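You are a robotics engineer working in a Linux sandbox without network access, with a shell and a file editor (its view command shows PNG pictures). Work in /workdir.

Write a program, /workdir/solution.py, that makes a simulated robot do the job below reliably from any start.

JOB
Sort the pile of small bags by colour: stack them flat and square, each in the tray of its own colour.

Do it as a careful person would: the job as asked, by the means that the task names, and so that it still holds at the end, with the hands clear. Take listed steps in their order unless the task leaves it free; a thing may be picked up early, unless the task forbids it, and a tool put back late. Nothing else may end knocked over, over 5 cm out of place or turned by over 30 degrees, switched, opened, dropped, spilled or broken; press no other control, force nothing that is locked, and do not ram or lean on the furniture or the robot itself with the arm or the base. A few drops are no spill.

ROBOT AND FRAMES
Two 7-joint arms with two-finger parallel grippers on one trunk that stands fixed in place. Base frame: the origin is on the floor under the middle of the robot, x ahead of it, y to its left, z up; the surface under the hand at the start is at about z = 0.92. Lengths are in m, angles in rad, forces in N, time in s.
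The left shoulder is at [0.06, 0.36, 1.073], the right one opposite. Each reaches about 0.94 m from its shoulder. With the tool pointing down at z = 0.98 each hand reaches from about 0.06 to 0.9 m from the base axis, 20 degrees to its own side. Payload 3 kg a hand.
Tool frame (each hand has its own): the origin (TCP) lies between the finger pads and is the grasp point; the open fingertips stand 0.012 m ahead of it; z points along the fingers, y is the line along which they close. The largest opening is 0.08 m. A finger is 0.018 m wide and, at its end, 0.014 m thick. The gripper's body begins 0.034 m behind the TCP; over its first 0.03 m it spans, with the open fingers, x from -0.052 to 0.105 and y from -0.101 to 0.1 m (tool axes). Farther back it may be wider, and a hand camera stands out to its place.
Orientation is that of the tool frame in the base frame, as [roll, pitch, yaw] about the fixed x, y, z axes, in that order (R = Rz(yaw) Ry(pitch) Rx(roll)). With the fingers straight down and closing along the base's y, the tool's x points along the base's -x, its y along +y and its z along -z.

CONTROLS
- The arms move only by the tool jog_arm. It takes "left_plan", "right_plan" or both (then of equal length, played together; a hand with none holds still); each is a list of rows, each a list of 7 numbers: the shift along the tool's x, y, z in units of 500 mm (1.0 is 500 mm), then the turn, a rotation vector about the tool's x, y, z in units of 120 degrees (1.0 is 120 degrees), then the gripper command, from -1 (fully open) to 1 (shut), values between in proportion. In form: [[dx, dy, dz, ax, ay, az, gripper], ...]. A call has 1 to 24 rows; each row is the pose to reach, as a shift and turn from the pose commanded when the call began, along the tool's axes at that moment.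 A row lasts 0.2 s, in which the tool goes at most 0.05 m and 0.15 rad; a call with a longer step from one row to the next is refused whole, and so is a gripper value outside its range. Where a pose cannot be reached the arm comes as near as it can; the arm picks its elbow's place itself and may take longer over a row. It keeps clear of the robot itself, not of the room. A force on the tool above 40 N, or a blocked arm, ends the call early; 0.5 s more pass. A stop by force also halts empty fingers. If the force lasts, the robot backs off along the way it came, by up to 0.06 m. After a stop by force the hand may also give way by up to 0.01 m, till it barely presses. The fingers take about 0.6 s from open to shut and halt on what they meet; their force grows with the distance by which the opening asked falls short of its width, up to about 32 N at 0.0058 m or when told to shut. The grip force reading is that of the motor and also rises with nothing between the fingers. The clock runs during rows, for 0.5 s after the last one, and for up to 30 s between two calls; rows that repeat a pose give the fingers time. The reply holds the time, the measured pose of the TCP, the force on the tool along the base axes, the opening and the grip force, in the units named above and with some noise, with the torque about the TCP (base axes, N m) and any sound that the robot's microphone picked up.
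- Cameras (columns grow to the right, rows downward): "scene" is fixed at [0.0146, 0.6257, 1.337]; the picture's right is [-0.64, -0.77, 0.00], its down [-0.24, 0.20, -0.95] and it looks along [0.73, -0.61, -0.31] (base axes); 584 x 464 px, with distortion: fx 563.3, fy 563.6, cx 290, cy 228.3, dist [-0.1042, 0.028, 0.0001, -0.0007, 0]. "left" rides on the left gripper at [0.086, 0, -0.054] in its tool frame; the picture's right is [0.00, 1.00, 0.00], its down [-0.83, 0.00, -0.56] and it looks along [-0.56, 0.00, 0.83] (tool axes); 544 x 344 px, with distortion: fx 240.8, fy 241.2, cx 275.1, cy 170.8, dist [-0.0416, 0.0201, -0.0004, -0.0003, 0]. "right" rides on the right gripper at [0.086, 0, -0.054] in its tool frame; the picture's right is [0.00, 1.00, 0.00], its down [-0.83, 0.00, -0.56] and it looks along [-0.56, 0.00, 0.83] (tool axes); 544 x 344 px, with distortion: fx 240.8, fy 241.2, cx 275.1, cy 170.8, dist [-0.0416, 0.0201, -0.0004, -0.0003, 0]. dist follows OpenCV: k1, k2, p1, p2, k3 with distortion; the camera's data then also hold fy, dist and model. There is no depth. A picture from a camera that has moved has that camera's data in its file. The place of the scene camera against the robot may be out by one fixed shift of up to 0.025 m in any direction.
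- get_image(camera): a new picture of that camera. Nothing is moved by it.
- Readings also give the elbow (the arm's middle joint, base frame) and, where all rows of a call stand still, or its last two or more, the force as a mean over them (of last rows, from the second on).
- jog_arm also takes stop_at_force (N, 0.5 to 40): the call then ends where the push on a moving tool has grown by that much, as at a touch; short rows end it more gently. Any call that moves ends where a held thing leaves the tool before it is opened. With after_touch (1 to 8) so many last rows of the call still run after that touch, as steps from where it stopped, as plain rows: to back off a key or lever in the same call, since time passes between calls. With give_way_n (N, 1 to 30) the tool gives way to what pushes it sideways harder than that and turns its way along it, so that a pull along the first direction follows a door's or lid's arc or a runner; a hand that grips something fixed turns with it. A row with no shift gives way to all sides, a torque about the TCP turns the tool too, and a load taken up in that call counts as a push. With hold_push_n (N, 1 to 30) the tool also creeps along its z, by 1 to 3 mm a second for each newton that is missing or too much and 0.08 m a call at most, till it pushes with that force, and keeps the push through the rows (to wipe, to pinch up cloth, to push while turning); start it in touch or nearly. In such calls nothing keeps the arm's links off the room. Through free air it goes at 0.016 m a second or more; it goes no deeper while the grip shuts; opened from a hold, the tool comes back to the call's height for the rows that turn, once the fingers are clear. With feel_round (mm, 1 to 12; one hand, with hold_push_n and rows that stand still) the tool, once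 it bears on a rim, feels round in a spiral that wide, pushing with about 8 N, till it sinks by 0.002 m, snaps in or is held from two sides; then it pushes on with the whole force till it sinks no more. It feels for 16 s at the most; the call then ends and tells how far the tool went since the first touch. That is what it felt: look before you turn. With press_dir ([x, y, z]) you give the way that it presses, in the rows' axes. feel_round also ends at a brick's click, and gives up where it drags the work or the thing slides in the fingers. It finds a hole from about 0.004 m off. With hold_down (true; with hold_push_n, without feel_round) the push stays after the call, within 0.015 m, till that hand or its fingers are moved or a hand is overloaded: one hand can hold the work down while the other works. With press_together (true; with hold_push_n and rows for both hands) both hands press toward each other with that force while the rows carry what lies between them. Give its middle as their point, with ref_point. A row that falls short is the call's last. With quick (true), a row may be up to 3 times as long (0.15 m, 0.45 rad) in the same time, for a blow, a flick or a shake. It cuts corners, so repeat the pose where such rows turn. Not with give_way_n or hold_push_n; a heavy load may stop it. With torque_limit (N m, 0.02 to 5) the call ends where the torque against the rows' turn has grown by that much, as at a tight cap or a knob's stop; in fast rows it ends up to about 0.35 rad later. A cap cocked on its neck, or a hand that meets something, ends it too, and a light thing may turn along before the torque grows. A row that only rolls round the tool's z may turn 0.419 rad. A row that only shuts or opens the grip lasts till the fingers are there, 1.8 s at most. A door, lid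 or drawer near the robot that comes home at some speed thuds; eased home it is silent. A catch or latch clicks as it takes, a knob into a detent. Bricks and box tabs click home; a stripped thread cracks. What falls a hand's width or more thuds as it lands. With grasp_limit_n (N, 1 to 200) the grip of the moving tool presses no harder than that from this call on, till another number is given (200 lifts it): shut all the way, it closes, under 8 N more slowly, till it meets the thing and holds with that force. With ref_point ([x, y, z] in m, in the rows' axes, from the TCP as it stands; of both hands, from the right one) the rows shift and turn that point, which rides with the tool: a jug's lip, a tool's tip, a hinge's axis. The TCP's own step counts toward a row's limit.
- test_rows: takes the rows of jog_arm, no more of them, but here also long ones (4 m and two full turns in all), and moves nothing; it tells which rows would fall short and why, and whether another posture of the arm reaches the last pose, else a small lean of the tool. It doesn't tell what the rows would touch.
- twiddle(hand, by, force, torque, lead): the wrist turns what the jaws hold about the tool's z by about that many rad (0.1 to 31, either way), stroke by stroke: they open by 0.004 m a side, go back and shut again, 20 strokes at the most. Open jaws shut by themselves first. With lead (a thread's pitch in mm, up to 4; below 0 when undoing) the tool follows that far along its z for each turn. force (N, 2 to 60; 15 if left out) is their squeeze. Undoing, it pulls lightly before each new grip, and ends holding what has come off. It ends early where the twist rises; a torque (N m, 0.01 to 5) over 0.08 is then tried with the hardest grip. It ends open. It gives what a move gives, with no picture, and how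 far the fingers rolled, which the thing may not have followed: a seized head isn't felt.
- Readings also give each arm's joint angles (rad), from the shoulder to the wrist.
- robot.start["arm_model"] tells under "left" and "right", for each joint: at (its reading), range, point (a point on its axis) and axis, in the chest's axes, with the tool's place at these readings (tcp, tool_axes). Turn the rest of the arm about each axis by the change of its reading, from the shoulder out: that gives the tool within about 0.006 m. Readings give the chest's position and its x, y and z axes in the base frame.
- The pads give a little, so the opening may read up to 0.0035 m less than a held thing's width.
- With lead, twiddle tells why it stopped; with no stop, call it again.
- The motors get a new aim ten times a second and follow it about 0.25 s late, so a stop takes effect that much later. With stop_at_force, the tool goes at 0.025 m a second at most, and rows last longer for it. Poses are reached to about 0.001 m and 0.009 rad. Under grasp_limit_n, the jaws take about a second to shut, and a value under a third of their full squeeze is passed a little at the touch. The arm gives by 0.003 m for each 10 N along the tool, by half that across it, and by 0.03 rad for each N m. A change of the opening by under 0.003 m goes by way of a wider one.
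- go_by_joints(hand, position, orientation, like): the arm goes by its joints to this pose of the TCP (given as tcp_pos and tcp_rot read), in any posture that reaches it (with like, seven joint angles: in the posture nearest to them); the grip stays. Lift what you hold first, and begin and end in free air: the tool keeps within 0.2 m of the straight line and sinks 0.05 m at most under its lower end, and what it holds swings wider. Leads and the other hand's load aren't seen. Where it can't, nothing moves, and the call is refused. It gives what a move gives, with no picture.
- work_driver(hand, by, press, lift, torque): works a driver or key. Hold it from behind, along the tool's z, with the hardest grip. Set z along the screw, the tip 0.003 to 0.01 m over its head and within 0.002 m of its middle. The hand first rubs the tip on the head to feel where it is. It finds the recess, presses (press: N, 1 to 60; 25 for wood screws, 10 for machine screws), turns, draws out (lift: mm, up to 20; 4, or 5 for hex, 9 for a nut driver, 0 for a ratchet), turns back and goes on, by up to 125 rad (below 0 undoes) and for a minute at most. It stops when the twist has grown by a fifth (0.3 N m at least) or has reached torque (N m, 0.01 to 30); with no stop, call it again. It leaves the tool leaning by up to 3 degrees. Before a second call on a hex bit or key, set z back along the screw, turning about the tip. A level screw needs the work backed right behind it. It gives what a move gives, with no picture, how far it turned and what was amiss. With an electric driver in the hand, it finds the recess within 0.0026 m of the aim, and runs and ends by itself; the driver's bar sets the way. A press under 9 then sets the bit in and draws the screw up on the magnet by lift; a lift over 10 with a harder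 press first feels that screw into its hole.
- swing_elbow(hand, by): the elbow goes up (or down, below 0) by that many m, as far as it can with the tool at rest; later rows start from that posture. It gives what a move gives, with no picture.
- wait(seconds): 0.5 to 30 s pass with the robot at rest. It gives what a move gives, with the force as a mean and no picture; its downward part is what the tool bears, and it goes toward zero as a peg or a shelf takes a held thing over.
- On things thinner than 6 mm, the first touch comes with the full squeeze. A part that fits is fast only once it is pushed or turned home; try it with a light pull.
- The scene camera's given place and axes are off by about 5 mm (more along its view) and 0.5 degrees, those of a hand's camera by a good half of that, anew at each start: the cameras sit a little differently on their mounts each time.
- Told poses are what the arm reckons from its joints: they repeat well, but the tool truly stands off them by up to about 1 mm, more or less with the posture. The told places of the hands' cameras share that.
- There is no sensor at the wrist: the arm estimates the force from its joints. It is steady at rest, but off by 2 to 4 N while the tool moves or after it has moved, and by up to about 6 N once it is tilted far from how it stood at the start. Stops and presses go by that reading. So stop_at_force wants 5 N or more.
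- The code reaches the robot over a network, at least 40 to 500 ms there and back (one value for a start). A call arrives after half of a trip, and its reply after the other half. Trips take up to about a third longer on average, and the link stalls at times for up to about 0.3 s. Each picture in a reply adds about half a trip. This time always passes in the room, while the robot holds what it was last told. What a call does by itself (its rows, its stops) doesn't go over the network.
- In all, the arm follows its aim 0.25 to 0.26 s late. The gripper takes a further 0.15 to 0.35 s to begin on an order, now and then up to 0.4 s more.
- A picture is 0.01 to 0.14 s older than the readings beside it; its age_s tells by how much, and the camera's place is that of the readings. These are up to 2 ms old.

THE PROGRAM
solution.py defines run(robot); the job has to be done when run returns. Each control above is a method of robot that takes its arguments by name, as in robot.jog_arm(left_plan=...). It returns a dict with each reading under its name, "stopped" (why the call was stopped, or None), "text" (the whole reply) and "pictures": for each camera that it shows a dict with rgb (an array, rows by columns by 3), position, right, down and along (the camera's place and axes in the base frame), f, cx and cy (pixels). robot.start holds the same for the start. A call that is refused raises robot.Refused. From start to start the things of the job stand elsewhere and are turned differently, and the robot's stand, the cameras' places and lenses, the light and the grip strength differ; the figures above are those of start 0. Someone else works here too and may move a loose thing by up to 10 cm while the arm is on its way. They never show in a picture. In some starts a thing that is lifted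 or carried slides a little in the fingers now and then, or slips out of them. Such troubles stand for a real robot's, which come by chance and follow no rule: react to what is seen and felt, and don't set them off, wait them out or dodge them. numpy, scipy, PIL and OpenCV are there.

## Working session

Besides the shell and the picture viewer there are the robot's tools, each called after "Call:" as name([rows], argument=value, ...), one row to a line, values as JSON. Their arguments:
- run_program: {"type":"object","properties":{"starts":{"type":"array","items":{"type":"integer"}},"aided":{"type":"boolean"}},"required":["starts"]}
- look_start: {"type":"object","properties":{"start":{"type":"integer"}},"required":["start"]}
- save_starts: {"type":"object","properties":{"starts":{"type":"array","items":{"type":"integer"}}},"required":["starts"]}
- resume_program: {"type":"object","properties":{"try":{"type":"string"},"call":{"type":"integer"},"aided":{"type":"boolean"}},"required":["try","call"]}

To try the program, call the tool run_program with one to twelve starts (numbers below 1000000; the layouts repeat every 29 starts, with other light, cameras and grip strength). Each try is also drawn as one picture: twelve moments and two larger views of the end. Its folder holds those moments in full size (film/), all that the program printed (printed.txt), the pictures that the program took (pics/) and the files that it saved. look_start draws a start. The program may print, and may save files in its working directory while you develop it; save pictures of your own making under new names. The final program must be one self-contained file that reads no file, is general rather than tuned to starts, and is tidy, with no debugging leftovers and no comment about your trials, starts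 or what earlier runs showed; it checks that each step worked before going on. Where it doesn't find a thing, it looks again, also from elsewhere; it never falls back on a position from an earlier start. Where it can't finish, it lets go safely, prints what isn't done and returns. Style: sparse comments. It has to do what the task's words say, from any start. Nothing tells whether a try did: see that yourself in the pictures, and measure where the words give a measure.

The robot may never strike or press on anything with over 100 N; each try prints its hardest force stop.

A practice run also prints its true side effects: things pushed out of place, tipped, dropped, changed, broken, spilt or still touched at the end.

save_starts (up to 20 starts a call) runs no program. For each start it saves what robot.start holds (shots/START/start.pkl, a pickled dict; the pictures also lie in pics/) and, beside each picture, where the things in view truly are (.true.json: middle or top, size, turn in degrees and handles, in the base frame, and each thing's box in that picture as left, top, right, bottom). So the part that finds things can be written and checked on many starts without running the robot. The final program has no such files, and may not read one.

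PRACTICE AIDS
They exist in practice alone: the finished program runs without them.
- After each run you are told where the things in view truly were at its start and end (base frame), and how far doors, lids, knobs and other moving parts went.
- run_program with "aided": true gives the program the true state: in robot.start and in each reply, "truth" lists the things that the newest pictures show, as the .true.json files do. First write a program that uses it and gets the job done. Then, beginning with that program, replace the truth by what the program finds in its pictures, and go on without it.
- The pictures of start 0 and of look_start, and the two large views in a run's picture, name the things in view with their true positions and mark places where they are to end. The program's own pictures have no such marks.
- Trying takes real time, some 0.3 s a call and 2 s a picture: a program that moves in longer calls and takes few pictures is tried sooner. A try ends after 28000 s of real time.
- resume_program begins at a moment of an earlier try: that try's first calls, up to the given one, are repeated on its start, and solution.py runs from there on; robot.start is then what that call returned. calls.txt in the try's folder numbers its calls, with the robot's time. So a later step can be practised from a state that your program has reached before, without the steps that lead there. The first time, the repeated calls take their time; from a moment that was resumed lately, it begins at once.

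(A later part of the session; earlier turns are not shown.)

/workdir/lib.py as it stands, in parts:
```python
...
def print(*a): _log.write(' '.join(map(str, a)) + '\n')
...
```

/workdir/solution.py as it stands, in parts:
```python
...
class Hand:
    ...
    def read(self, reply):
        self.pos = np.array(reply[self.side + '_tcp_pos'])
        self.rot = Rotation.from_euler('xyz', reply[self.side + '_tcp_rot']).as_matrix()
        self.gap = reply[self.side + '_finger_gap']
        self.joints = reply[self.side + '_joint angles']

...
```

Call:
run_program(starts=[275,1012,1049,1018,1044])

```text
start 275: the program ran to its end; ended at 542 s after 208 calls; force stops 0; side effects: none; picture: runs/039_start275/film.png
truly, at the start (base frame, m): small blue bag middle [0.579, 0.286, 0.957], its own corners [[0.486, 0.38, 0.957], [0.457, 0.233, 0.956], [0.653, 0.195, 0.956], [0.682, 0.342, 0.956]], 100% lying open; small blue bag middle [0.576, 0.273, 0.959], its own corners [[0.489, 0.374, 0.959], [0.451, 0.229, 0.958], [0.644, 0.178, 0.958], [0.683, 0.322, 0.958]], 100% lying open; small blue bag middle [0.579, 0.274, 0.967], its own corners [[0.49, 0.373, 0.967], [0.454, 0.228, 0.966], [0.648, 0.18, 0.966], [0.685, 0.325, 0.966]], 100% lying open; small red bag middle [0.578, 0.289, 0.953], its own corners [[0.478, 0.377, 0.952], [0.46, 0.228, 0.952], [0.659, 0.204, 0.952], [0.677, 0.352, 0.952]], 100% lying open; small red bag middle [0.581, 0.285, 0.961], its own corners [[0.488, 0.379, 0.961], [0.459, 0.232, 0.96], [0.656, 0.193, 0.96], [0.685, 0.341, 0.96]], 100% lying open; small red bag middle [0.581, 0.287, 0.965], its own corners [[0.488, 0.382, 0.964], [0.459, 0.235, 0.965], [0.655, 0.196, 0.964], [0.684, 0.343, 0.964]], 100%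 lying open; small red bag middle [0.576, 0.274, 0.971], its own corners [[0.49, 0.375, 0.971], [0.45, 0.231, 0.971], [0.643, 0.178, 0.97], [0.683, 0.322, 0.97]], 100% lying open; small green bag middle [0.575, 0.277, 0.955], its own corners [[0.476, 0.365, 0.954], [0.458, 0.216, 0.954], [0.656, 0.192, 0.954], [0.674, 0.341, 0.954]], 100% lying open; small green bag middle [0.578, 0.274, 0.963], its own corners [[0.478, 0.361, 0.963], [0.461, 0.211, 0.962], [0.66, 0.189, 0.962], [0.677, 0.338, 0.962]], 100% lying open; small green bag middle [0.583, 0.284, 0.969], its own corners [[0.496, 0.384, 0.969], [0.458, 0.239, 0.969], [0.651, 0.188, 0.968], [0.69, 0.333, 0.968]], 100% lying open; blue tray middle [0.827, 0.126, 0.928], turned -90.0 degrees; red tray middle [0.838, -0.068, 0.928], turned -90.0 degrees; green tray middle [0.827, 0.313, 0.928], turned -90.0 degrees; flat brown box middle [0.57, 0.282, 0.935], turned -101.0 degrees; red memory card middle [0.564, 0.505, 0.944], turned -90.0 degrees; orange battery middle [0.614, 0.505, 0.952], turned -90.0 degrees
truly, at the end (base frame, m): small blue bag middle [0.839, 0.128, 0.931], its own corners [[0.728, 0.2, 0.931], [0.732, 0.05, 0.931], [0.932, 0.056, 0.931], [0.928, 0.206, 0.931]], 100% lying open; small blue bag middle [0.838, 0.125, 0.929], its own corners [[0.729, 0.201, 0.929], [0.728, 0.051, 0.929], [0.928, 0.049, 0.929], [0.929, 0.199, 0.929]], 100% lying open; small blue bag middle [0.837, 0.128, 0.927], its own corners [[0.727, 0.202, 0.927], [0.729, 0.052, 0.927], [0.929, 0.053, 0.927], [0.927, 0.203, 0.927]], 100% lying open; small blue bag middle [0.837, 0.125, 0.925], its own corners [[0.727, 0.199, 0.925], [0.728, 0.049, 0.925], [0.928, 0.051, 0.925], [0.927, 0.201, 0.925]], 100% lying open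; small red bag middle [0.851, -0.068, 0.931], its own corners [[0.741, 0.007, 0.931], [0.742, -0.143, 0.931], [0.942, -0.142, 0.931], [0.941, 0.008, 0.931]], 100% lying open; small red bag middle [0.85, -0.067, 0.929], its own corners [[0.739, 0.007, 0.929], [0.741, -0.143, 0.929], [0.941, -0.14, 0.929], [0.939, 0.009, 0.929]], 100% lying open; small red bag middle [0.849, -0.066, 0.927], its own corners [[0.74, 0.009, 0.927], [0.74, -0.141, 0.927], [0.94, -0.141, 0.927], [0.94, 0.009, 0.927]], 100% lying open; small green bag middle [0.837, 0.312, 0.929], its own corners [[0.727, 0.387, 0.929], [0.728, 0.237, 0.929], [0.928, 0.237, 0.929], [0.927, 0.387, 0.929]], 100% lying open; small green bag middle [0.837, 0.312, 0.927], its own corners [[0.728, 0.387, 0.927], [0.728, 0.237, 0.927], [0.927, 0.236, 0.927], [0.928, 0.386, 0.927]], 100% lying open; small green bag middle [0.837, 0.312, 0.925], its own corners [[0.728, 0.389, 0.925], [0.726, 0.239, 0.925], [0.926, 0.236, 0.925], [0.928, 0.386, 0.925]], 100% lying open; blue tray middle [0.827, 0.126, 0.928], turned -90.0 degrees; red tray middle [0.838, -0.068, 0.928], turned -90.0 degrees; green tray middle [0.827, 0.313, 0.928], turned -90.0 degrees; red memory card middle [0.564, 0.505, 0.944], turned -90.0 degrees; orange battery middle [0.614, 0.505, 0.952], turned -90.0 degrees; blue parts block middle [0.59, 0.505, 0.93], turned -90.0 degrees

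start 1012: the program ran to its end; ended at 478 s after 190 calls; force stops 0; side effects: none; picture: runs/039_start1012/film.png
truly, at the start (base frame, m): small blue bag middle [0.5, 0.005, 0.951], its own corners [[0.367, 0.002, 0.95], [0.455, -0.12, 0.95], [0.617, -0.003, 0.95], [0.529, 0.119, 0.95]], 100% lying open; small blue bag middle [0.493, 0.013, 0.957], its own corners [[0.361, 0.011, 0.957], [0.447, -0.112, 0.956], [0.61, 0.003, 0.956], [0.525, 0.126, 0.956]], 100% lying open; small blue bag middle [0.5, 0.002, 0.959], its own corners [[0.368, 0.009, 0.959], [0.445, -0.119, 0.958], [0.616, -0.016, 0.958], [0.539, 0.113, 0.958]], 100% lying open; small blue bag middle [0.501, 0.004, 0.967], its own corners [[0.369, 0.009, 0.967], [0.449, -0.118, 0.966], [0.618, -0.011, 0.966], [0.538, 0.116, 0.966]], 100% lying open; small red bag middle [0.49, 0.014, 0.953], its own corners [[0.358, 0.003, 0.952], [0.453, -0.113, 0.952], [0.608, 0.013, 0.952], [0.513, 0.129, 0.952]], 100% lying open; small red bag middle [0.496, 0.013, 0.961], its own corners [[0.363, 0.012, 0.961], [0.449, -0.111, 0.96], [0.613, 0.004, 0.96], [0.527, 0.127, 0.96]], 100% lying open; small red bag middle [0.494, 0.015, 0.965], its own corners [[0.361, 0.014, 0.964], [0.446, -0.109, 0.965], [0.611, 0.005, 0.964], [0.525, 0.128, 0.964]], 100% lying open; small red bag middle [0.5, 0.002, 0.971], its own corners [[0.367, 0.011, 0.971], [0.444, -0.118, 0.971], [0.616, -0.016, 0.97], [0.539, 0.113, 0.97]], 100% lying open; small green bag middle [0.501, 0.004, 0.963], its own corners [[0.369, -0.009, 0.963], [0.465, -0.124, 0.962], [0.619, 0.004, 0.962], [0.523, 0.119, 0.962]], 100% lying open; small green bag middle [0.497, 0.014, 0.969], its own corners [[0.365, 0.021, 0.969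], [0.442, -0.107, 0.969], [0.614, -0.004, 0.968], [0.536, 0.125, 0.968]], 100% lying open; blue tray middle [0.777, 0.026, 0.928], turned -90.0 degrees; red tray middle [0.777, -0.161, 0.928], turned -90.0 degrees; green tray middle [0.777, 0.213, 0.928], turned -90.0 degrees; flask cup middle [0.65, -0.33, 1.152], turned -70.0 degrees; vacuum flask middle [0.65, -0.33, 1.046], turned -70.0 degrees; drink carton middle [0.78, -0.31, 0.972], turned -87.0 degrees
truly, at the end (base frame, m): small blue bag middle [0.791, 0.027, 0.931], its own corners [[0.682, 0.102, 0.931], [0.682, -0.048, 0.931], [0.882, -0.048, 0.931], [0.882, 0.102, 0.931]], 100% lying open; small blue bag middle [0.788, 0.029, 0.929], its own corners [[0.676, 0.102, 0.929], [0.68, -0.048, 0.929], [0.88, -0.043, 0.929], [0.876, 0.106, 0.929]], 100% lying open; small blue bag middle [0.788, 0.029, 0.927], its own corners [[0.678, 0.102, 0.927], [0.68, -0.048, 0.927], [0.88, -0.045, 0.927], [0.877, 0.105, 0.927]], 100% lying open; small blue bag middle [0.788, 0.029, 0.925], its own corners [[0.677, 0.102, 0.925], [0.679, -0.048, 0.925], [0.879, -0.044, 0.925], [0.877, 0.106, 0.925]], 100% lying open; small red bag middle [0.786, -0.161, 0.931], its own corners [[0.678, -0.084, 0.931], [0.676, -0.234, 0.931], [0.876, -0.237, 0.931], [0.878, -0.087, 0.931]], 100% lying open; small red bag middle [0.786, -0.16, 0.929], its own corners [[0.677, -0.086, 0.929], [0.677, -0.235, 0.929], [0.877, -0.234, 0.929], [0.877, -0.085, 0.929]], 100% lying open; small red bag middle [0.788, -0.16, 0.927], its own corners [[0.678, -0.085, 0.927], [0.679, -0.235, 0.927], [0.879, -0.235, 0.927], [0.878, -0.085, 0.927]], 100% lying open; small red bag middle [0.787, -0.16, 0.925], its own corners [[0.678, -0.085, 0.925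], [0.677, -0.235, 0.925], [0.877, -0.236, 0.925], [0.878, -0.086, 0.925]], 100% lying open; small green bag middle [0.787, 0.215, 0.929], its own corners [[0.677, 0.289, 0.929], [0.679, 0.139, 0.929], [0.879, 0.141, 0.929], [0.877, 0.291, 0.929]], 100% lying open; small green bag middle [0.788, 0.216, 0.927], its own corners [[0.677, 0.289, 0.927], [0.68, 0.139, 0.927], [0.88, 0.142, 0.927], [0.877, 0.292, 0.927]], 100% lying open; small green bag middle [0.787, 0.213, 0.925], its own corners [[0.678, 0.289, 0.925], [0.678, 0.139, 0.925], [0.878, 0.138, 0.925], [0.878, 0.288, 0.925]], 100% lying open; blue tray middle [0.777, 0.026, 0.928], turned -90.0 degrees; red tray middle [0.777, -0.161, 0.928], turned -90.0 degrees; green tray middle [0.777, 0.213, 0.928], turned -90.0 degrees; flask cup middle [0.65, -0.33, 1.152], turned -70.0 degrees; red memory card middle [0.514, 0.405, 0.944], turned -90.0 degrees
truly, parts that move: cleaning drawer slides from 0 (shut) to 250 (open) mm: 0 at the start, 0 to 0 on the way, 0 at the end

start 1049: the program ran to its end; ended at 475 s after 191 calls; force stops 0; side effects: none; picture: runs/039_start1049/film.png
truly, at the start (base frame, m): small blue bag middle [0.562, 0.003, 0.951], its own corners [[0.429, -0.004, 0.95], [0.52, -0.123, 0.95], [0.679, -0.002, 0.95], [0.588, 0.117, 0.95]], 100% lying open; small blue bag middle [0.555, 0.01, 0.957], its own corners [[0.422, 0.005, 0.957], [0.512, -0.115, 0.956], [0.672, 0.003, 0.956], [0.583, 0.124, 0.956]], 100% lying open; small blue bag middle [0.562, -0.001, 0.959], its own corners [[0.429, 0.003, 0.959], [0.51, -0.123, 0.958], [0.679, -0.015, 0.958], [0.598, 0.111, 0.958]], 100% lying open; small blue bag middle [0.563, 0.002, 0.967], its own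 corners [[0.431, 0.004, 0.967], [0.514, -0.121, 0.966], [0.68, -0.01, 0.966], [0.597, 0.114, 0.966]], 100% lying open; small red bag middle [0.552, 0.011, 0.953], its own corners [[0.42, -0.003, 0.952], [0.517, -0.117, 0.952], [0.669, 0.013, 0.952], [0.572, 0.127, 0.952]], 100% lying open; small red bag middle [0.557, 0.011, 0.961], its own corners [[0.425, 0.006, 0.961], [0.514, -0.114, 0.96], [0.675, 0.004, 0.96], [0.586, 0.125, 0.96]], 100% lying open; small red bag middle [0.555, 0.012, 0.965], its own corners [[0.423, 0.008, 0.964], [0.511, -0.113, 0.965], [0.673, 0.005, 0.964], [0.584, 0.126, 0.964]], 100% lying open; small red bag middle [0.562, 0.0, 0.971], its own corners [[0.429, 0.005, 0.971], [0.509, -0.122, 0.971], [0.678, -0.016, 0.97], [0.598, 0.111, 0.97]], 100% lying open; small green bag middle [0.559, 0.001, 0.955], its own corners [[0.427, -0.013, 0.954], [0.525, -0.127, 0.954], [0.676, 0.004, 0.954], [0.578, 0.117, 0.954]], 100% lying open; small green bag middle [0.563, 0.001, 0.963], its own corners [[0.432, -0.014, 0.963], [0.53, -0.127, 0.962], [0.681, 0.004, 0.962], [0.582, 0.117, 0.962]], 100% lying open; small green bag middle [0.559, 0.011, 0.969], its own corners [[0.426, 0.015, 0.969], [0.507, -0.111, 0.969], [0.676, -0.003, 0.968], [0.595, 0.123, 0.968]], 100% lying open; blue tray middle [0.827, 0.026, 0.928], turned -90.0 degrees; red tray middle [0.827, -0.161, 0.928], turned -90.0 degrees; green tray middle [0.827, 0.213, 0.928], turned -90.0 degrees; flask cup middle [0.7, -0.33, 1.152], turned -70.0 degrees; vacuum flask middle [0.7, -0.33, 1.046], turned -70.0 degrees
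truly, at the end (base frame, m): small blue bag middle [0.835, 0.027, 0.931], its own corners [[0.726, 0.101, 0.931], [0.726, -0.049, 0.931], [0.926, -0.048, 0.931], [0.926, 0.102, 0.931]], 100% lying open; small blue bag middle [0.838, 0.028, 0.929], its own corners [[0.727, 0.101, 0.929], [0.73, -0.049, 0.929], [0.93, -0.045, 0.929], [0.927, 0.105, 0.929]], 100% lying open; small blue bag middle [0.839, 0.028, 0.927], its own corners [[0.728, 0.101, 0.927], [0.73, -0.049, 0.927], [0.93, -0.046, 0.927], [0.928, 0.104, 0.927]], 100% lying open; small blue bag middle [0.836, 0.029, 0.925], its own corners [[0.725, 0.102, 0.925], [0.728, -0.048, 0.925], [0.928, -0.044, 0.925], [0.925, 0.105, 0.925]], 100% lying open; small red bag middle [0.836, -0.161, 0.931], its own corners [[0.727, -0.086, 0.931], [0.727, -0.236, 0.931], [0.927, -0.236, 0.931], [0.927, -0.086, 0.931]], 100% lying open; small red bag middle [0.835, -0.161, 0.929], its own corners [[0.726, -0.086, 0.929], [0.726, -0.236, 0.929], [0.926, -0.236, 0.929], [0.926, -0.086, 0.929]], 100% lying open; small red bag middle [0.836, -0.16, 0.927], its own corners [[0.726, -0.085, 0.927], [0.727, -0.235, 0.927], [0.927, -0.234, 0.927], [0.926, -0.084, 0.927]], 100% lying open; small red bag middle [0.837, -0.16, 0.925], its own corners [[0.727, -0.086, 0.925], [0.728, -0.236, 0.925], [0.928, -0.235, 0.925], [0.927, -0.085, 0.925]], 100% lying open; small green bag middle [0.835, 0.213, 0.929], its own corners [[0.726, 0.288, 0.929], [0.725, 0.138, 0.929], [0.925, 0.137, 0.929], [0.926, 0.287, 0.929]], 100% lying open; small green bag middle [0.838, 0.214, 0.927], its own corners [[0.728, 0.289, 0.927], [0.728, 0.139, 0.927], [0.928, 0.139, 0.927], [0.928, 0.289, 0.927]], 100% lying open; small green bag middle [0.836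, 0.212, 0.925], its own corners [[0.727, 0.287, 0.925], [0.727, 0.137, 0.925], [0.927, 0.138, 0.925], [0.927, 0.287, 0.925]], 100% lying open; blue tray middle [0.827, 0.026, 0.928], turned -90.0 degrees; red tray middle [0.827, -0.161, 0.928], turned -90.0 degrees; green tray middle [0.827, 0.213, 0.928], turned -90.0 degrees; flask cup middle [0.7, -0.33, 1.152], turned -70.0 degrees; red memory card middle [0.564, 0.405, 0.944], turned -90.0 degrees
truly, parts that move: cleaning drawer slides from 0 (shut) to 250 (open) mm: 0 at the start, 0 to 0 on the way, 0 at the end

start 1018: the program ran to its end; ended at 441 s after 185 calls; force stops 0; side effects: none; picture: runs/039_start1018/film.png
truly, at the start (base frame, m): small blue bag middle [0.508, 0.105, 0.951], its own corners [[0.418, 0.203, 0.95], [0.384, 0.056, 0.95], [0.579, 0.011, 0.95], [0.613, 0.158, 0.95]], 100% lying open; small blue bag middle [0.509, 0.115, 0.957], its own corners [[0.421, 0.214, 0.957], [0.385, 0.068, 0.956], [0.579, 0.02, 0.956], [0.615, 0.166, 0.956]], 100% lying open; small blue bag middle [0.505, 0.103, 0.959], its own corners [[0.423, 0.207, 0.959], [0.378, 0.064, 0.958], [0.569, 0.004, 0.958], [0.614, 0.147, 0.958]], 100% lying open; small blue bag middle [0.508, 0.103, 0.967], its own corners [[0.425, 0.207, 0.967], [0.382, 0.063, 0.966], [0.573, 0.005, 0.966], [0.616, 0.149, 0.966]], 100% lying open; small red bag middle [0.508, 0.118, 0.953], its own corners [[0.413, 0.211, 0.952], [0.387, 0.063, 0.952], [0.584, 0.029, 0.952], [0.61, 0.177, 0.952]], 100% lying open; small red bag middle [0.511, 0.114, 0.961], its own corners [[0.423, 0.213, 0.961], [0.387, 0.067, 0.96], [0.581, 0.019, 0.96], [0.617, 0.165, 0.96]], 100% lying open; small red bag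 middle [0.511, 0.116, 0.965], its own corners [[0.423, 0.215, 0.964], [0.386, 0.07, 0.965], [0.58, 0.021, 0.964], [0.617, 0.166, 0.964]], 100% lying open; small red bag middle [0.505, 0.103, 0.971], its own corners [[0.425, 0.209, 0.971], [0.378, 0.066, 0.971], [0.568, 0.004, 0.97], [0.615, 0.146, 0.97]], 100% lying open; small green bag middle [0.505, 0.106, 0.955], its own corners [[0.409, 0.199, 0.954], [0.384, 0.051, 0.954], [0.582, 0.017, 0.954], [0.607, 0.165, 0.954]], 100% lying open; small green bag middle [0.507, 0.103, 0.963], its own corners [[0.411, 0.194, 0.963], [0.387, 0.046, 0.962], [0.585, 0.014, 0.962], [0.609, 0.162, 0.962]], 100% lying open; small green bag middle [0.512, 0.112, 0.969], its own corners [[0.431, 0.217, 0.969], [0.385, 0.074, 0.969], [0.576, 0.013, 0.968], [0.622, 0.156, 0.968]], 100% lying open; blue tray middle [0.777, 0.026, 0.928], turned -90.0 degrees; red tray middle [0.782, -0.173, 0.928], turned -91.0 degrees; green tray middle [0.777, 0.213, 0.928], turned -90.0 degrees; flask cup middle [0.65, -0.33, 1.152], turned -70.0 degrees; vacuum flask middle [0.65, -0.33, 1.046], turned -70.0 degrees
truly, at the end (base frame, m): small blue bag middle [0.786, 0.028, 0.931], its own corners [[0.675, 0.101, 0.931], [0.678, -0.049, 0.931], [0.878, -0.046, 0.931], [0.875, 0.104, 0.931]], 100% lying open; small blue bag middle [0.787, 0.027, 0.929], its own corners [[0.677, 0.1, 0.929], [0.678, -0.049, 0.929], [0.878, -0.047, 0.929], [0.877, 0.103, 0.929]], 100% lying open; small blue bag middle [0.786, 0.026, 0.927], its own corners [[0.676, 0.1, 0.927], [0.677, -0.049, 0.927], [0.877, -0.048, 0.927], [0.876, 0.102, 0.927]], 100% lying open; small blue bag middle [0.786, 0.027, 0.925], its own corners [[0.676, 0.101, 0.925], [0.678,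 -0.049, 0.925], [0.878, -0.046, 0.925], [0.876, 0.103, 0.925]], 100% lying open; small red bag middle [0.793, -0.173, 0.931], its own corners [[0.684, -0.098, 0.931], [0.683, -0.248, 0.931], [0.883, -0.249, 0.931], [0.884, -0.099, 0.931]], 100% lying open; small red bag middle [0.792, -0.173, 0.929], its own corners [[0.684, -0.096, 0.929], [0.68, -0.246, 0.929], [0.88, -0.25, 0.929], [0.884, -0.1, 0.929]], 100% lying open; small red bag middle [0.795, -0.173, 0.927], its own corners [[0.686, -0.096, 0.927], [0.684, -0.246, 0.927], [0.884, -0.249, 0.927], [0.886, -0.1, 0.927]], 100% lying open; small red bag middle [0.794, -0.174, 0.925], its own corners [[0.686, -0.096, 0.925], [0.683, -0.246, 0.925], [0.883, -0.25, 0.925], [0.886, -0.101, 0.925]], 100% lying open; small green bag middle [0.786, 0.214, 0.929], its own corners [[0.676, 0.287, 0.929], [0.678, 0.137, 0.929], [0.878, 0.14, 0.929], [0.876, 0.29, 0.929]], 100% lying open; small green bag middle [0.785, 0.213, 0.927], its own corners [[0.676, 0.288, 0.927], [0.676, 0.138, 0.927], [0.876, 0.138, 0.927], [0.876, 0.288, 0.927]], 100% lying open; small green bag middle [0.786, 0.213, 0.925], its own corners [[0.677, 0.288, 0.925], [0.677, 0.138, 0.925], [0.877, 0.138, 0.925], [0.877, 0.288, 0.925]], 100% lying open; blue tray middle [0.777, 0.026, 0.928], turned -90.0 degrees; red tray middle [0.782, -0.173, 0.928], turned -91.0 degrees; green tray middle [0.777, 0.213, 0.928], turned -90.0 degrees; flask cup middle [0.65, -0.33, 1.152], turned -70.0 degrees; red memory card middle [0.514, 0.405, 0.944], turned -90.0 degrees

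start 1044: the program ran to its end; ended at 488 s after 189 calls; force stops 0; side effects: none; picture: runs/039_start1044/film.png
truly, at the start (base frame, m): small blue bag middle [0.583, 0.231, 0.957], its own corners [[0.454, 0.264, 0.957], [0.506, 0.123, 0.956], [0.693, 0.192, 0.956], [0.642, 0.333, 0.956]], 100% lying open; small blue bag middle [0.586, 0.219, 0.959], its own corners [[0.46, 0.26, 0.959], [0.502, 0.116, 0.958], [0.694, 0.172, 0.958], [0.652, 0.316, 0.958]], 100% lying open; small red bag middle [0.58, 0.233, 0.953], its own corners [[0.449, 0.257, 0.952], [0.511, 0.12, 0.952], [0.693, 0.202, 0.952], [0.632, 0.339, 0.952]], 100% lying open; small red bag middle [0.585, 0.231, 0.961], its own corners [[0.456, 0.264, 0.961], [0.508, 0.123, 0.96], [0.696, 0.192, 0.96], [0.644, 0.333, 0.96]], 100% lying open; small red bag middle [0.583, 0.233, 0.965], its own corners [[0.455, 0.267, 0.964], [0.506, 0.126, 0.965], [0.694, 0.193, 0.964], [0.643, 0.334, 0.964]], 100% lying open; small red bag middle [0.586, 0.22, 0.971], its own corners [[0.46, 0.262, 0.971], [0.501, 0.118, 0.971], [0.694, 0.172, 0.97], [0.653, 0.316, 0.97]], 100% lying open; small green bag middle [0.584, 0.222, 0.955], its own corners [[0.453, 0.245, 0.954], [0.515, 0.108, 0.954], [0.697, 0.191, 0.954], [0.635, 0.328, 0.954]], 100% lying open; small green bag middle [0.588, 0.22, 0.963], its own corners [[0.457, 0.243, 0.963], [0.52, 0.106, 0.962], [0.702, 0.19, 0.962], [0.639, 0.326, 0.962]], 100% lying open; small green bag middle [0.587, 0.231, 0.969], its own corners [[0.461, 0.273, 0.969], [0.503, 0.129, 0.969], [0.695, 0.185, 0.968], [0.653, 0.329, 0.968]], 100% lying open; blue tray middle [0.827, 0.076, 0.928], turned -90.0 degrees; red tray middle [0.827, -0.111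, 0.928], turned -90.0 degrees; green tray middle [0.827, 0.263, 0.928], turned -90.0 degrees; flat brown box middle [0.577, 0.223, 0.935], turned -70.0 degrees; orange battery middle [0.614, 0.455, 0.952], turned -90.0 degrees; red memory card middle [0.564, 0.455, 0.944], turned -90.0 degrees; blue parts block middle [0.59, 0.455, 0.93], turned -90.0 degrees
truly, at the end (base frame, m): small blue bag middle [0.835, 0.076, 0.931], its own corners [[0.726, 0.151, 0.931], [0.725, 0.001, 0.931], [0.925, 0.0, 0.931], [0.926, 0.15, 0.931]], 100% lying open; small blue bag middle [0.836, 0.079, 0.929], its own corners [[0.726, 0.152, 0.929], [0.728, 0.002, 0.929], [0.928, 0.005, 0.929], [0.926, 0.155, 0.929]], 100% lying open; small blue bag middle [0.834, 0.076, 0.927], its own corners [[0.725, 0.152, 0.927], [0.724, 0.002, 0.927], [0.924, 0.0, 0.927], [0.925, 0.15, 0.927]], 100% lying open; small blue bag middle [0.835, 0.078, 0.925], its own corners [[0.726, 0.153, 0.925], [0.726, 0.003, 0.925], [0.926, 0.003, 0.925], [0.926, 0.153, 0.925]], 100% lying open; small red bag middle [0.836, -0.111, 0.931], its own corners [[0.726, -0.036, 0.931], [0.727, -0.186, 0.931], [0.927, -0.185, 0.931], [0.926, -0.035, 0.931]], 100% lying open; small red bag middle [0.836, -0.11, 0.929], its own corners [[0.726, -0.036, 0.929], [0.727, -0.186, 0.929], [0.927, -0.184, 0.929], [0.926, -0.034, 0.929]], 100% lying open; small red bag middle [0.836, -0.111, 0.927], its own corners [[0.726, -0.037, 0.927], [0.728, -0.187, 0.927], [0.928, -0.185, 0.927], [0.926, -0.035, 0.927]], 100% lying open; small red bag middle [0.836, -0.111, 0.925], its own corners [[0.727, -0.036, 0.925], [0.726, -0.186, 0.925], [0.926, -0.186, 0.925], [0.927, -0.036, 0.925]], 100% lying open; small green bag middle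 [0.837, 0.264, 0.929], its own corners [[0.727, 0.339, 0.929], [0.728, 0.189, 0.929], [0.928, 0.19, 0.929], [0.927, 0.34, 0.929]], 100% lying open; small green bag middle [0.834, 0.262, 0.927], its own corners [[0.725, 0.337, 0.927], [0.725, 0.187, 0.927], [0.925, 0.187, 0.927], [0.925, 0.337, 0.927]], 100% lying open; small green bag middle [0.835, 0.262, 0.925], its own corners [[0.726, 0.338, 0.925], [0.725, 0.188, 0.925], [0.925, 0.187, 0.925], [0.926, 0.337, 0.925]], 100% lying open; blue tray middle [0.827, 0.076, 0.928], turned -90.0 degrees; red tray middle [0.827, -0.111, 0.928], turned -90.0 degrees; green tray middle [0.827, 0.263, 0.928], turned -90.0 degrees; red memory card middle [0.564, 0.455, 0.944], turned -90.0 degrees; flask cup middle [0.7, -0.28, 1.152], turned -70.0 degrees
truly, parts that move: stationery drawer slides from 0 (shut) to 250 (open) mm: 0 at the start, 0 to 0 on the way, 0 at the end
```

View /workdir/runs/039_start275/film.png

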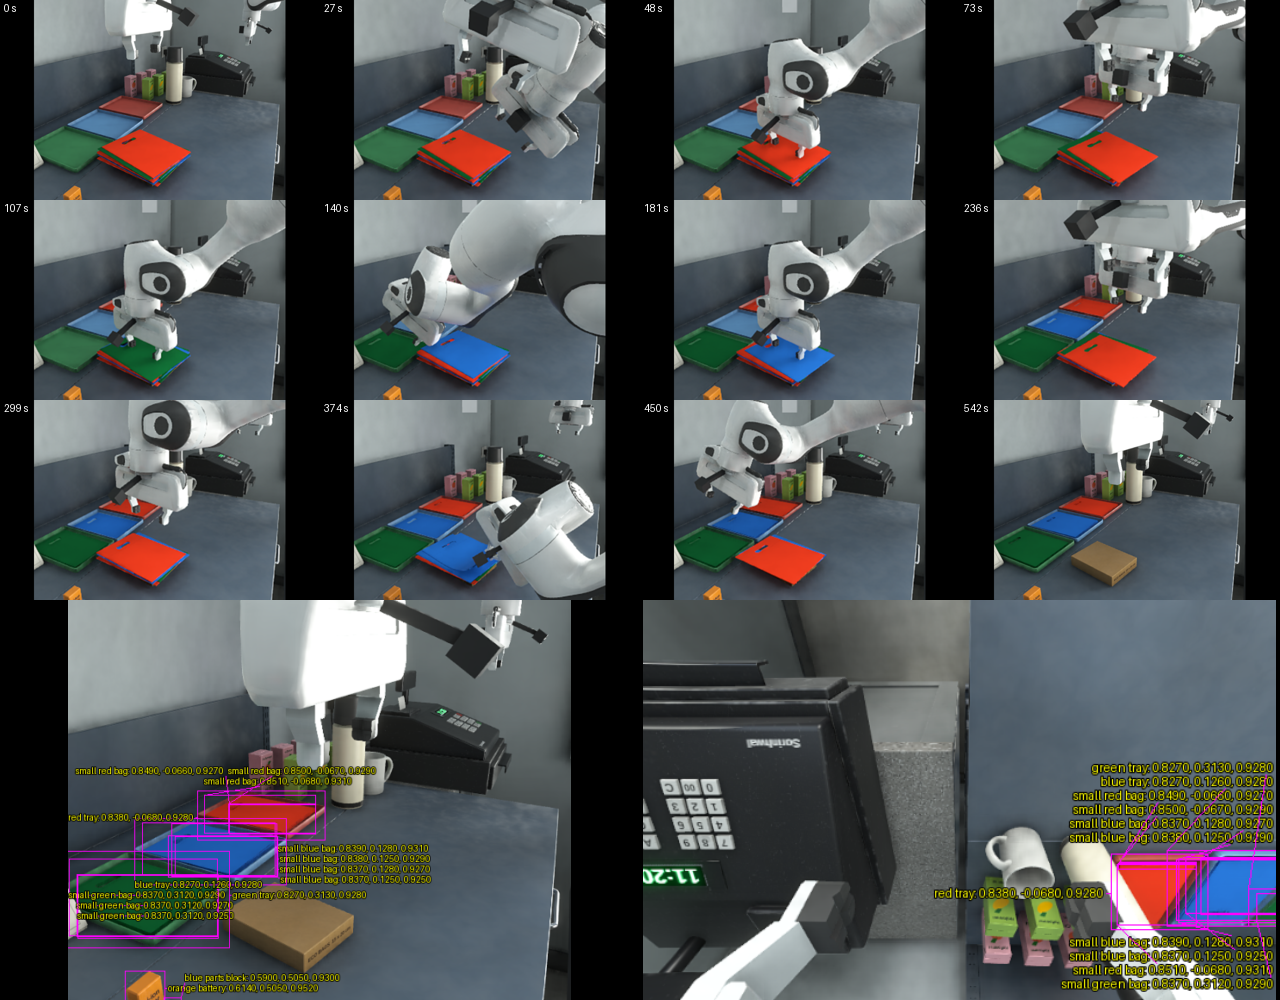

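```bash
cd /workdir && cp solution.py sol_v29_final.py && for d in runs/039_*; do echo $d $(cat $d/printed.txt | wc -c) go:$(grep -c go_by $d/calls.txt) $(grep -ci refus $d/calls.txt); done; python3 - <<'EOF'
import ast, re
src = open('solution.py').read(); t = ast.parse(src)
names = [n.name for n in ast.walk(t) if isinstance(n, ast.FunctionDef)] + [x.id for n in t.body if isinstance(n, ast.Assign) for tg in n.targets for x in ast.walk(tg) if isinstance(x, ast.Name)]
print([n for n in names if len(re.findall(r'\b' + n + r'\b', src)) < 2])
print(len(src.splitlines()), max(map(len, src.splitlines())))
EOF
sed -n 1,60p solution.py; grep -n "#" solution.py
```

```text
runs/039_start1012 0 go:5 0
runs/039_start1018 0 go:7 0
runs/039_start1044 0 go:5 0
runs/039_start1049 0 go:5 0
runs/039_start275 0 go:11 0
['run']
763 125
"""Sorts a pile of flat bags by colour into three trays.

The top bag is worked out over the pile's edge by arching it between the fingertips and letting it
spring forward. It is gripped by that edge, so that it gets no crease, and rolled down into its tray.
"""
from contextlib import suppress
from functools import partial

import cv2
import numpy as np
from scipy.optimize import least_squares
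from scipy.spatial.transform import Rotation

UP = np.array([0.0, 0.0, 1.0])
OPEN, SHUT = 0.08, 0.0
TIP, FINGER_THICKNESS = 0.012, 0.014


def heading(yaw):
    return np.array([np.cos(yaw), np.sin(yaw), 0.0])


def at(point, z):
    return np.array([point[0], point[1], z])


def to(pos=None, rot=None, gap=None, rows=1):
    """One leg of a way; what is left out stays as it is."""
    return pos, rot, gap, rows


class Hand:
    """One arm. It works with the fingers closing along a bag's length and the camera on its outer side."""

    def __init__(self, side, start):
        self.side = side
        self.sign = 1 if side == 'left' else -1
        self.read(start)
        self.aim = (self.pos, self.rot, OPEN)
        self.model = {name: np.array(values) for name, values in start['arm_model'][side].items()}
        self.chest = np.array(start['chest position'])
        self.shoulder = self.chest + self.model['point'][0]
        self.mount = np.zeros(6)  # correction of the camera's place and axes
        self.tint = None  # the table's colour to that camera, from its first view

    def read(self, reply):
        self.pos = np.array(reply[self.side + '_tcp_pos'])
        self.rot = Rotation.from_euler('xyz', reply[self.side + '_tcp_rot']).as_matrix()
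        self.gap = reply[self.side + '_finger_gap']
        self.joints = reply[self.side + '_joint angles']

    def holding(self):
        return 0.001 < self.gap < 0.005

    def frame(self, yaw, tilt=0, lean=0):
        """The fingers point `tilt` degrees ahead of straight down; the wrist leans `lean` degrees outward."""
        z = heading(yaw) * np.sin(np.radians(tilt)) - UP * np.cos(np.radians(tilt))
        x = self.sign * heading(yaw + np.pi / 2)
        return np.c_[x, np.cross(z, x), z] @ Rotation.from_euler('y', -lean, degrees=True).as_matrix()

43:        self.mount = np.zeros(6)  # correction of the camera's place and axes
44:        self.tint = None  # the table's colour to that camera, from its first view
130:# Hue in degrees, then the chroma above which it is a tray, and a bag (opponent axes of log colour).
334:# Laying a hanging bag down: the hand's distance from the bag's far end, its height and its tilt.
350:        self.askew = set()  # the colours whose stack could not be made square
353:        self.front = None  # the foremost point of what lies under the top bag
354:        self.misses = 0  # failed grips on the top bag
356:    # Moving and looking
425:    # Finding the things
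526:    # Taking a bag
617:    # Putting it down
695:    # The whole job
```

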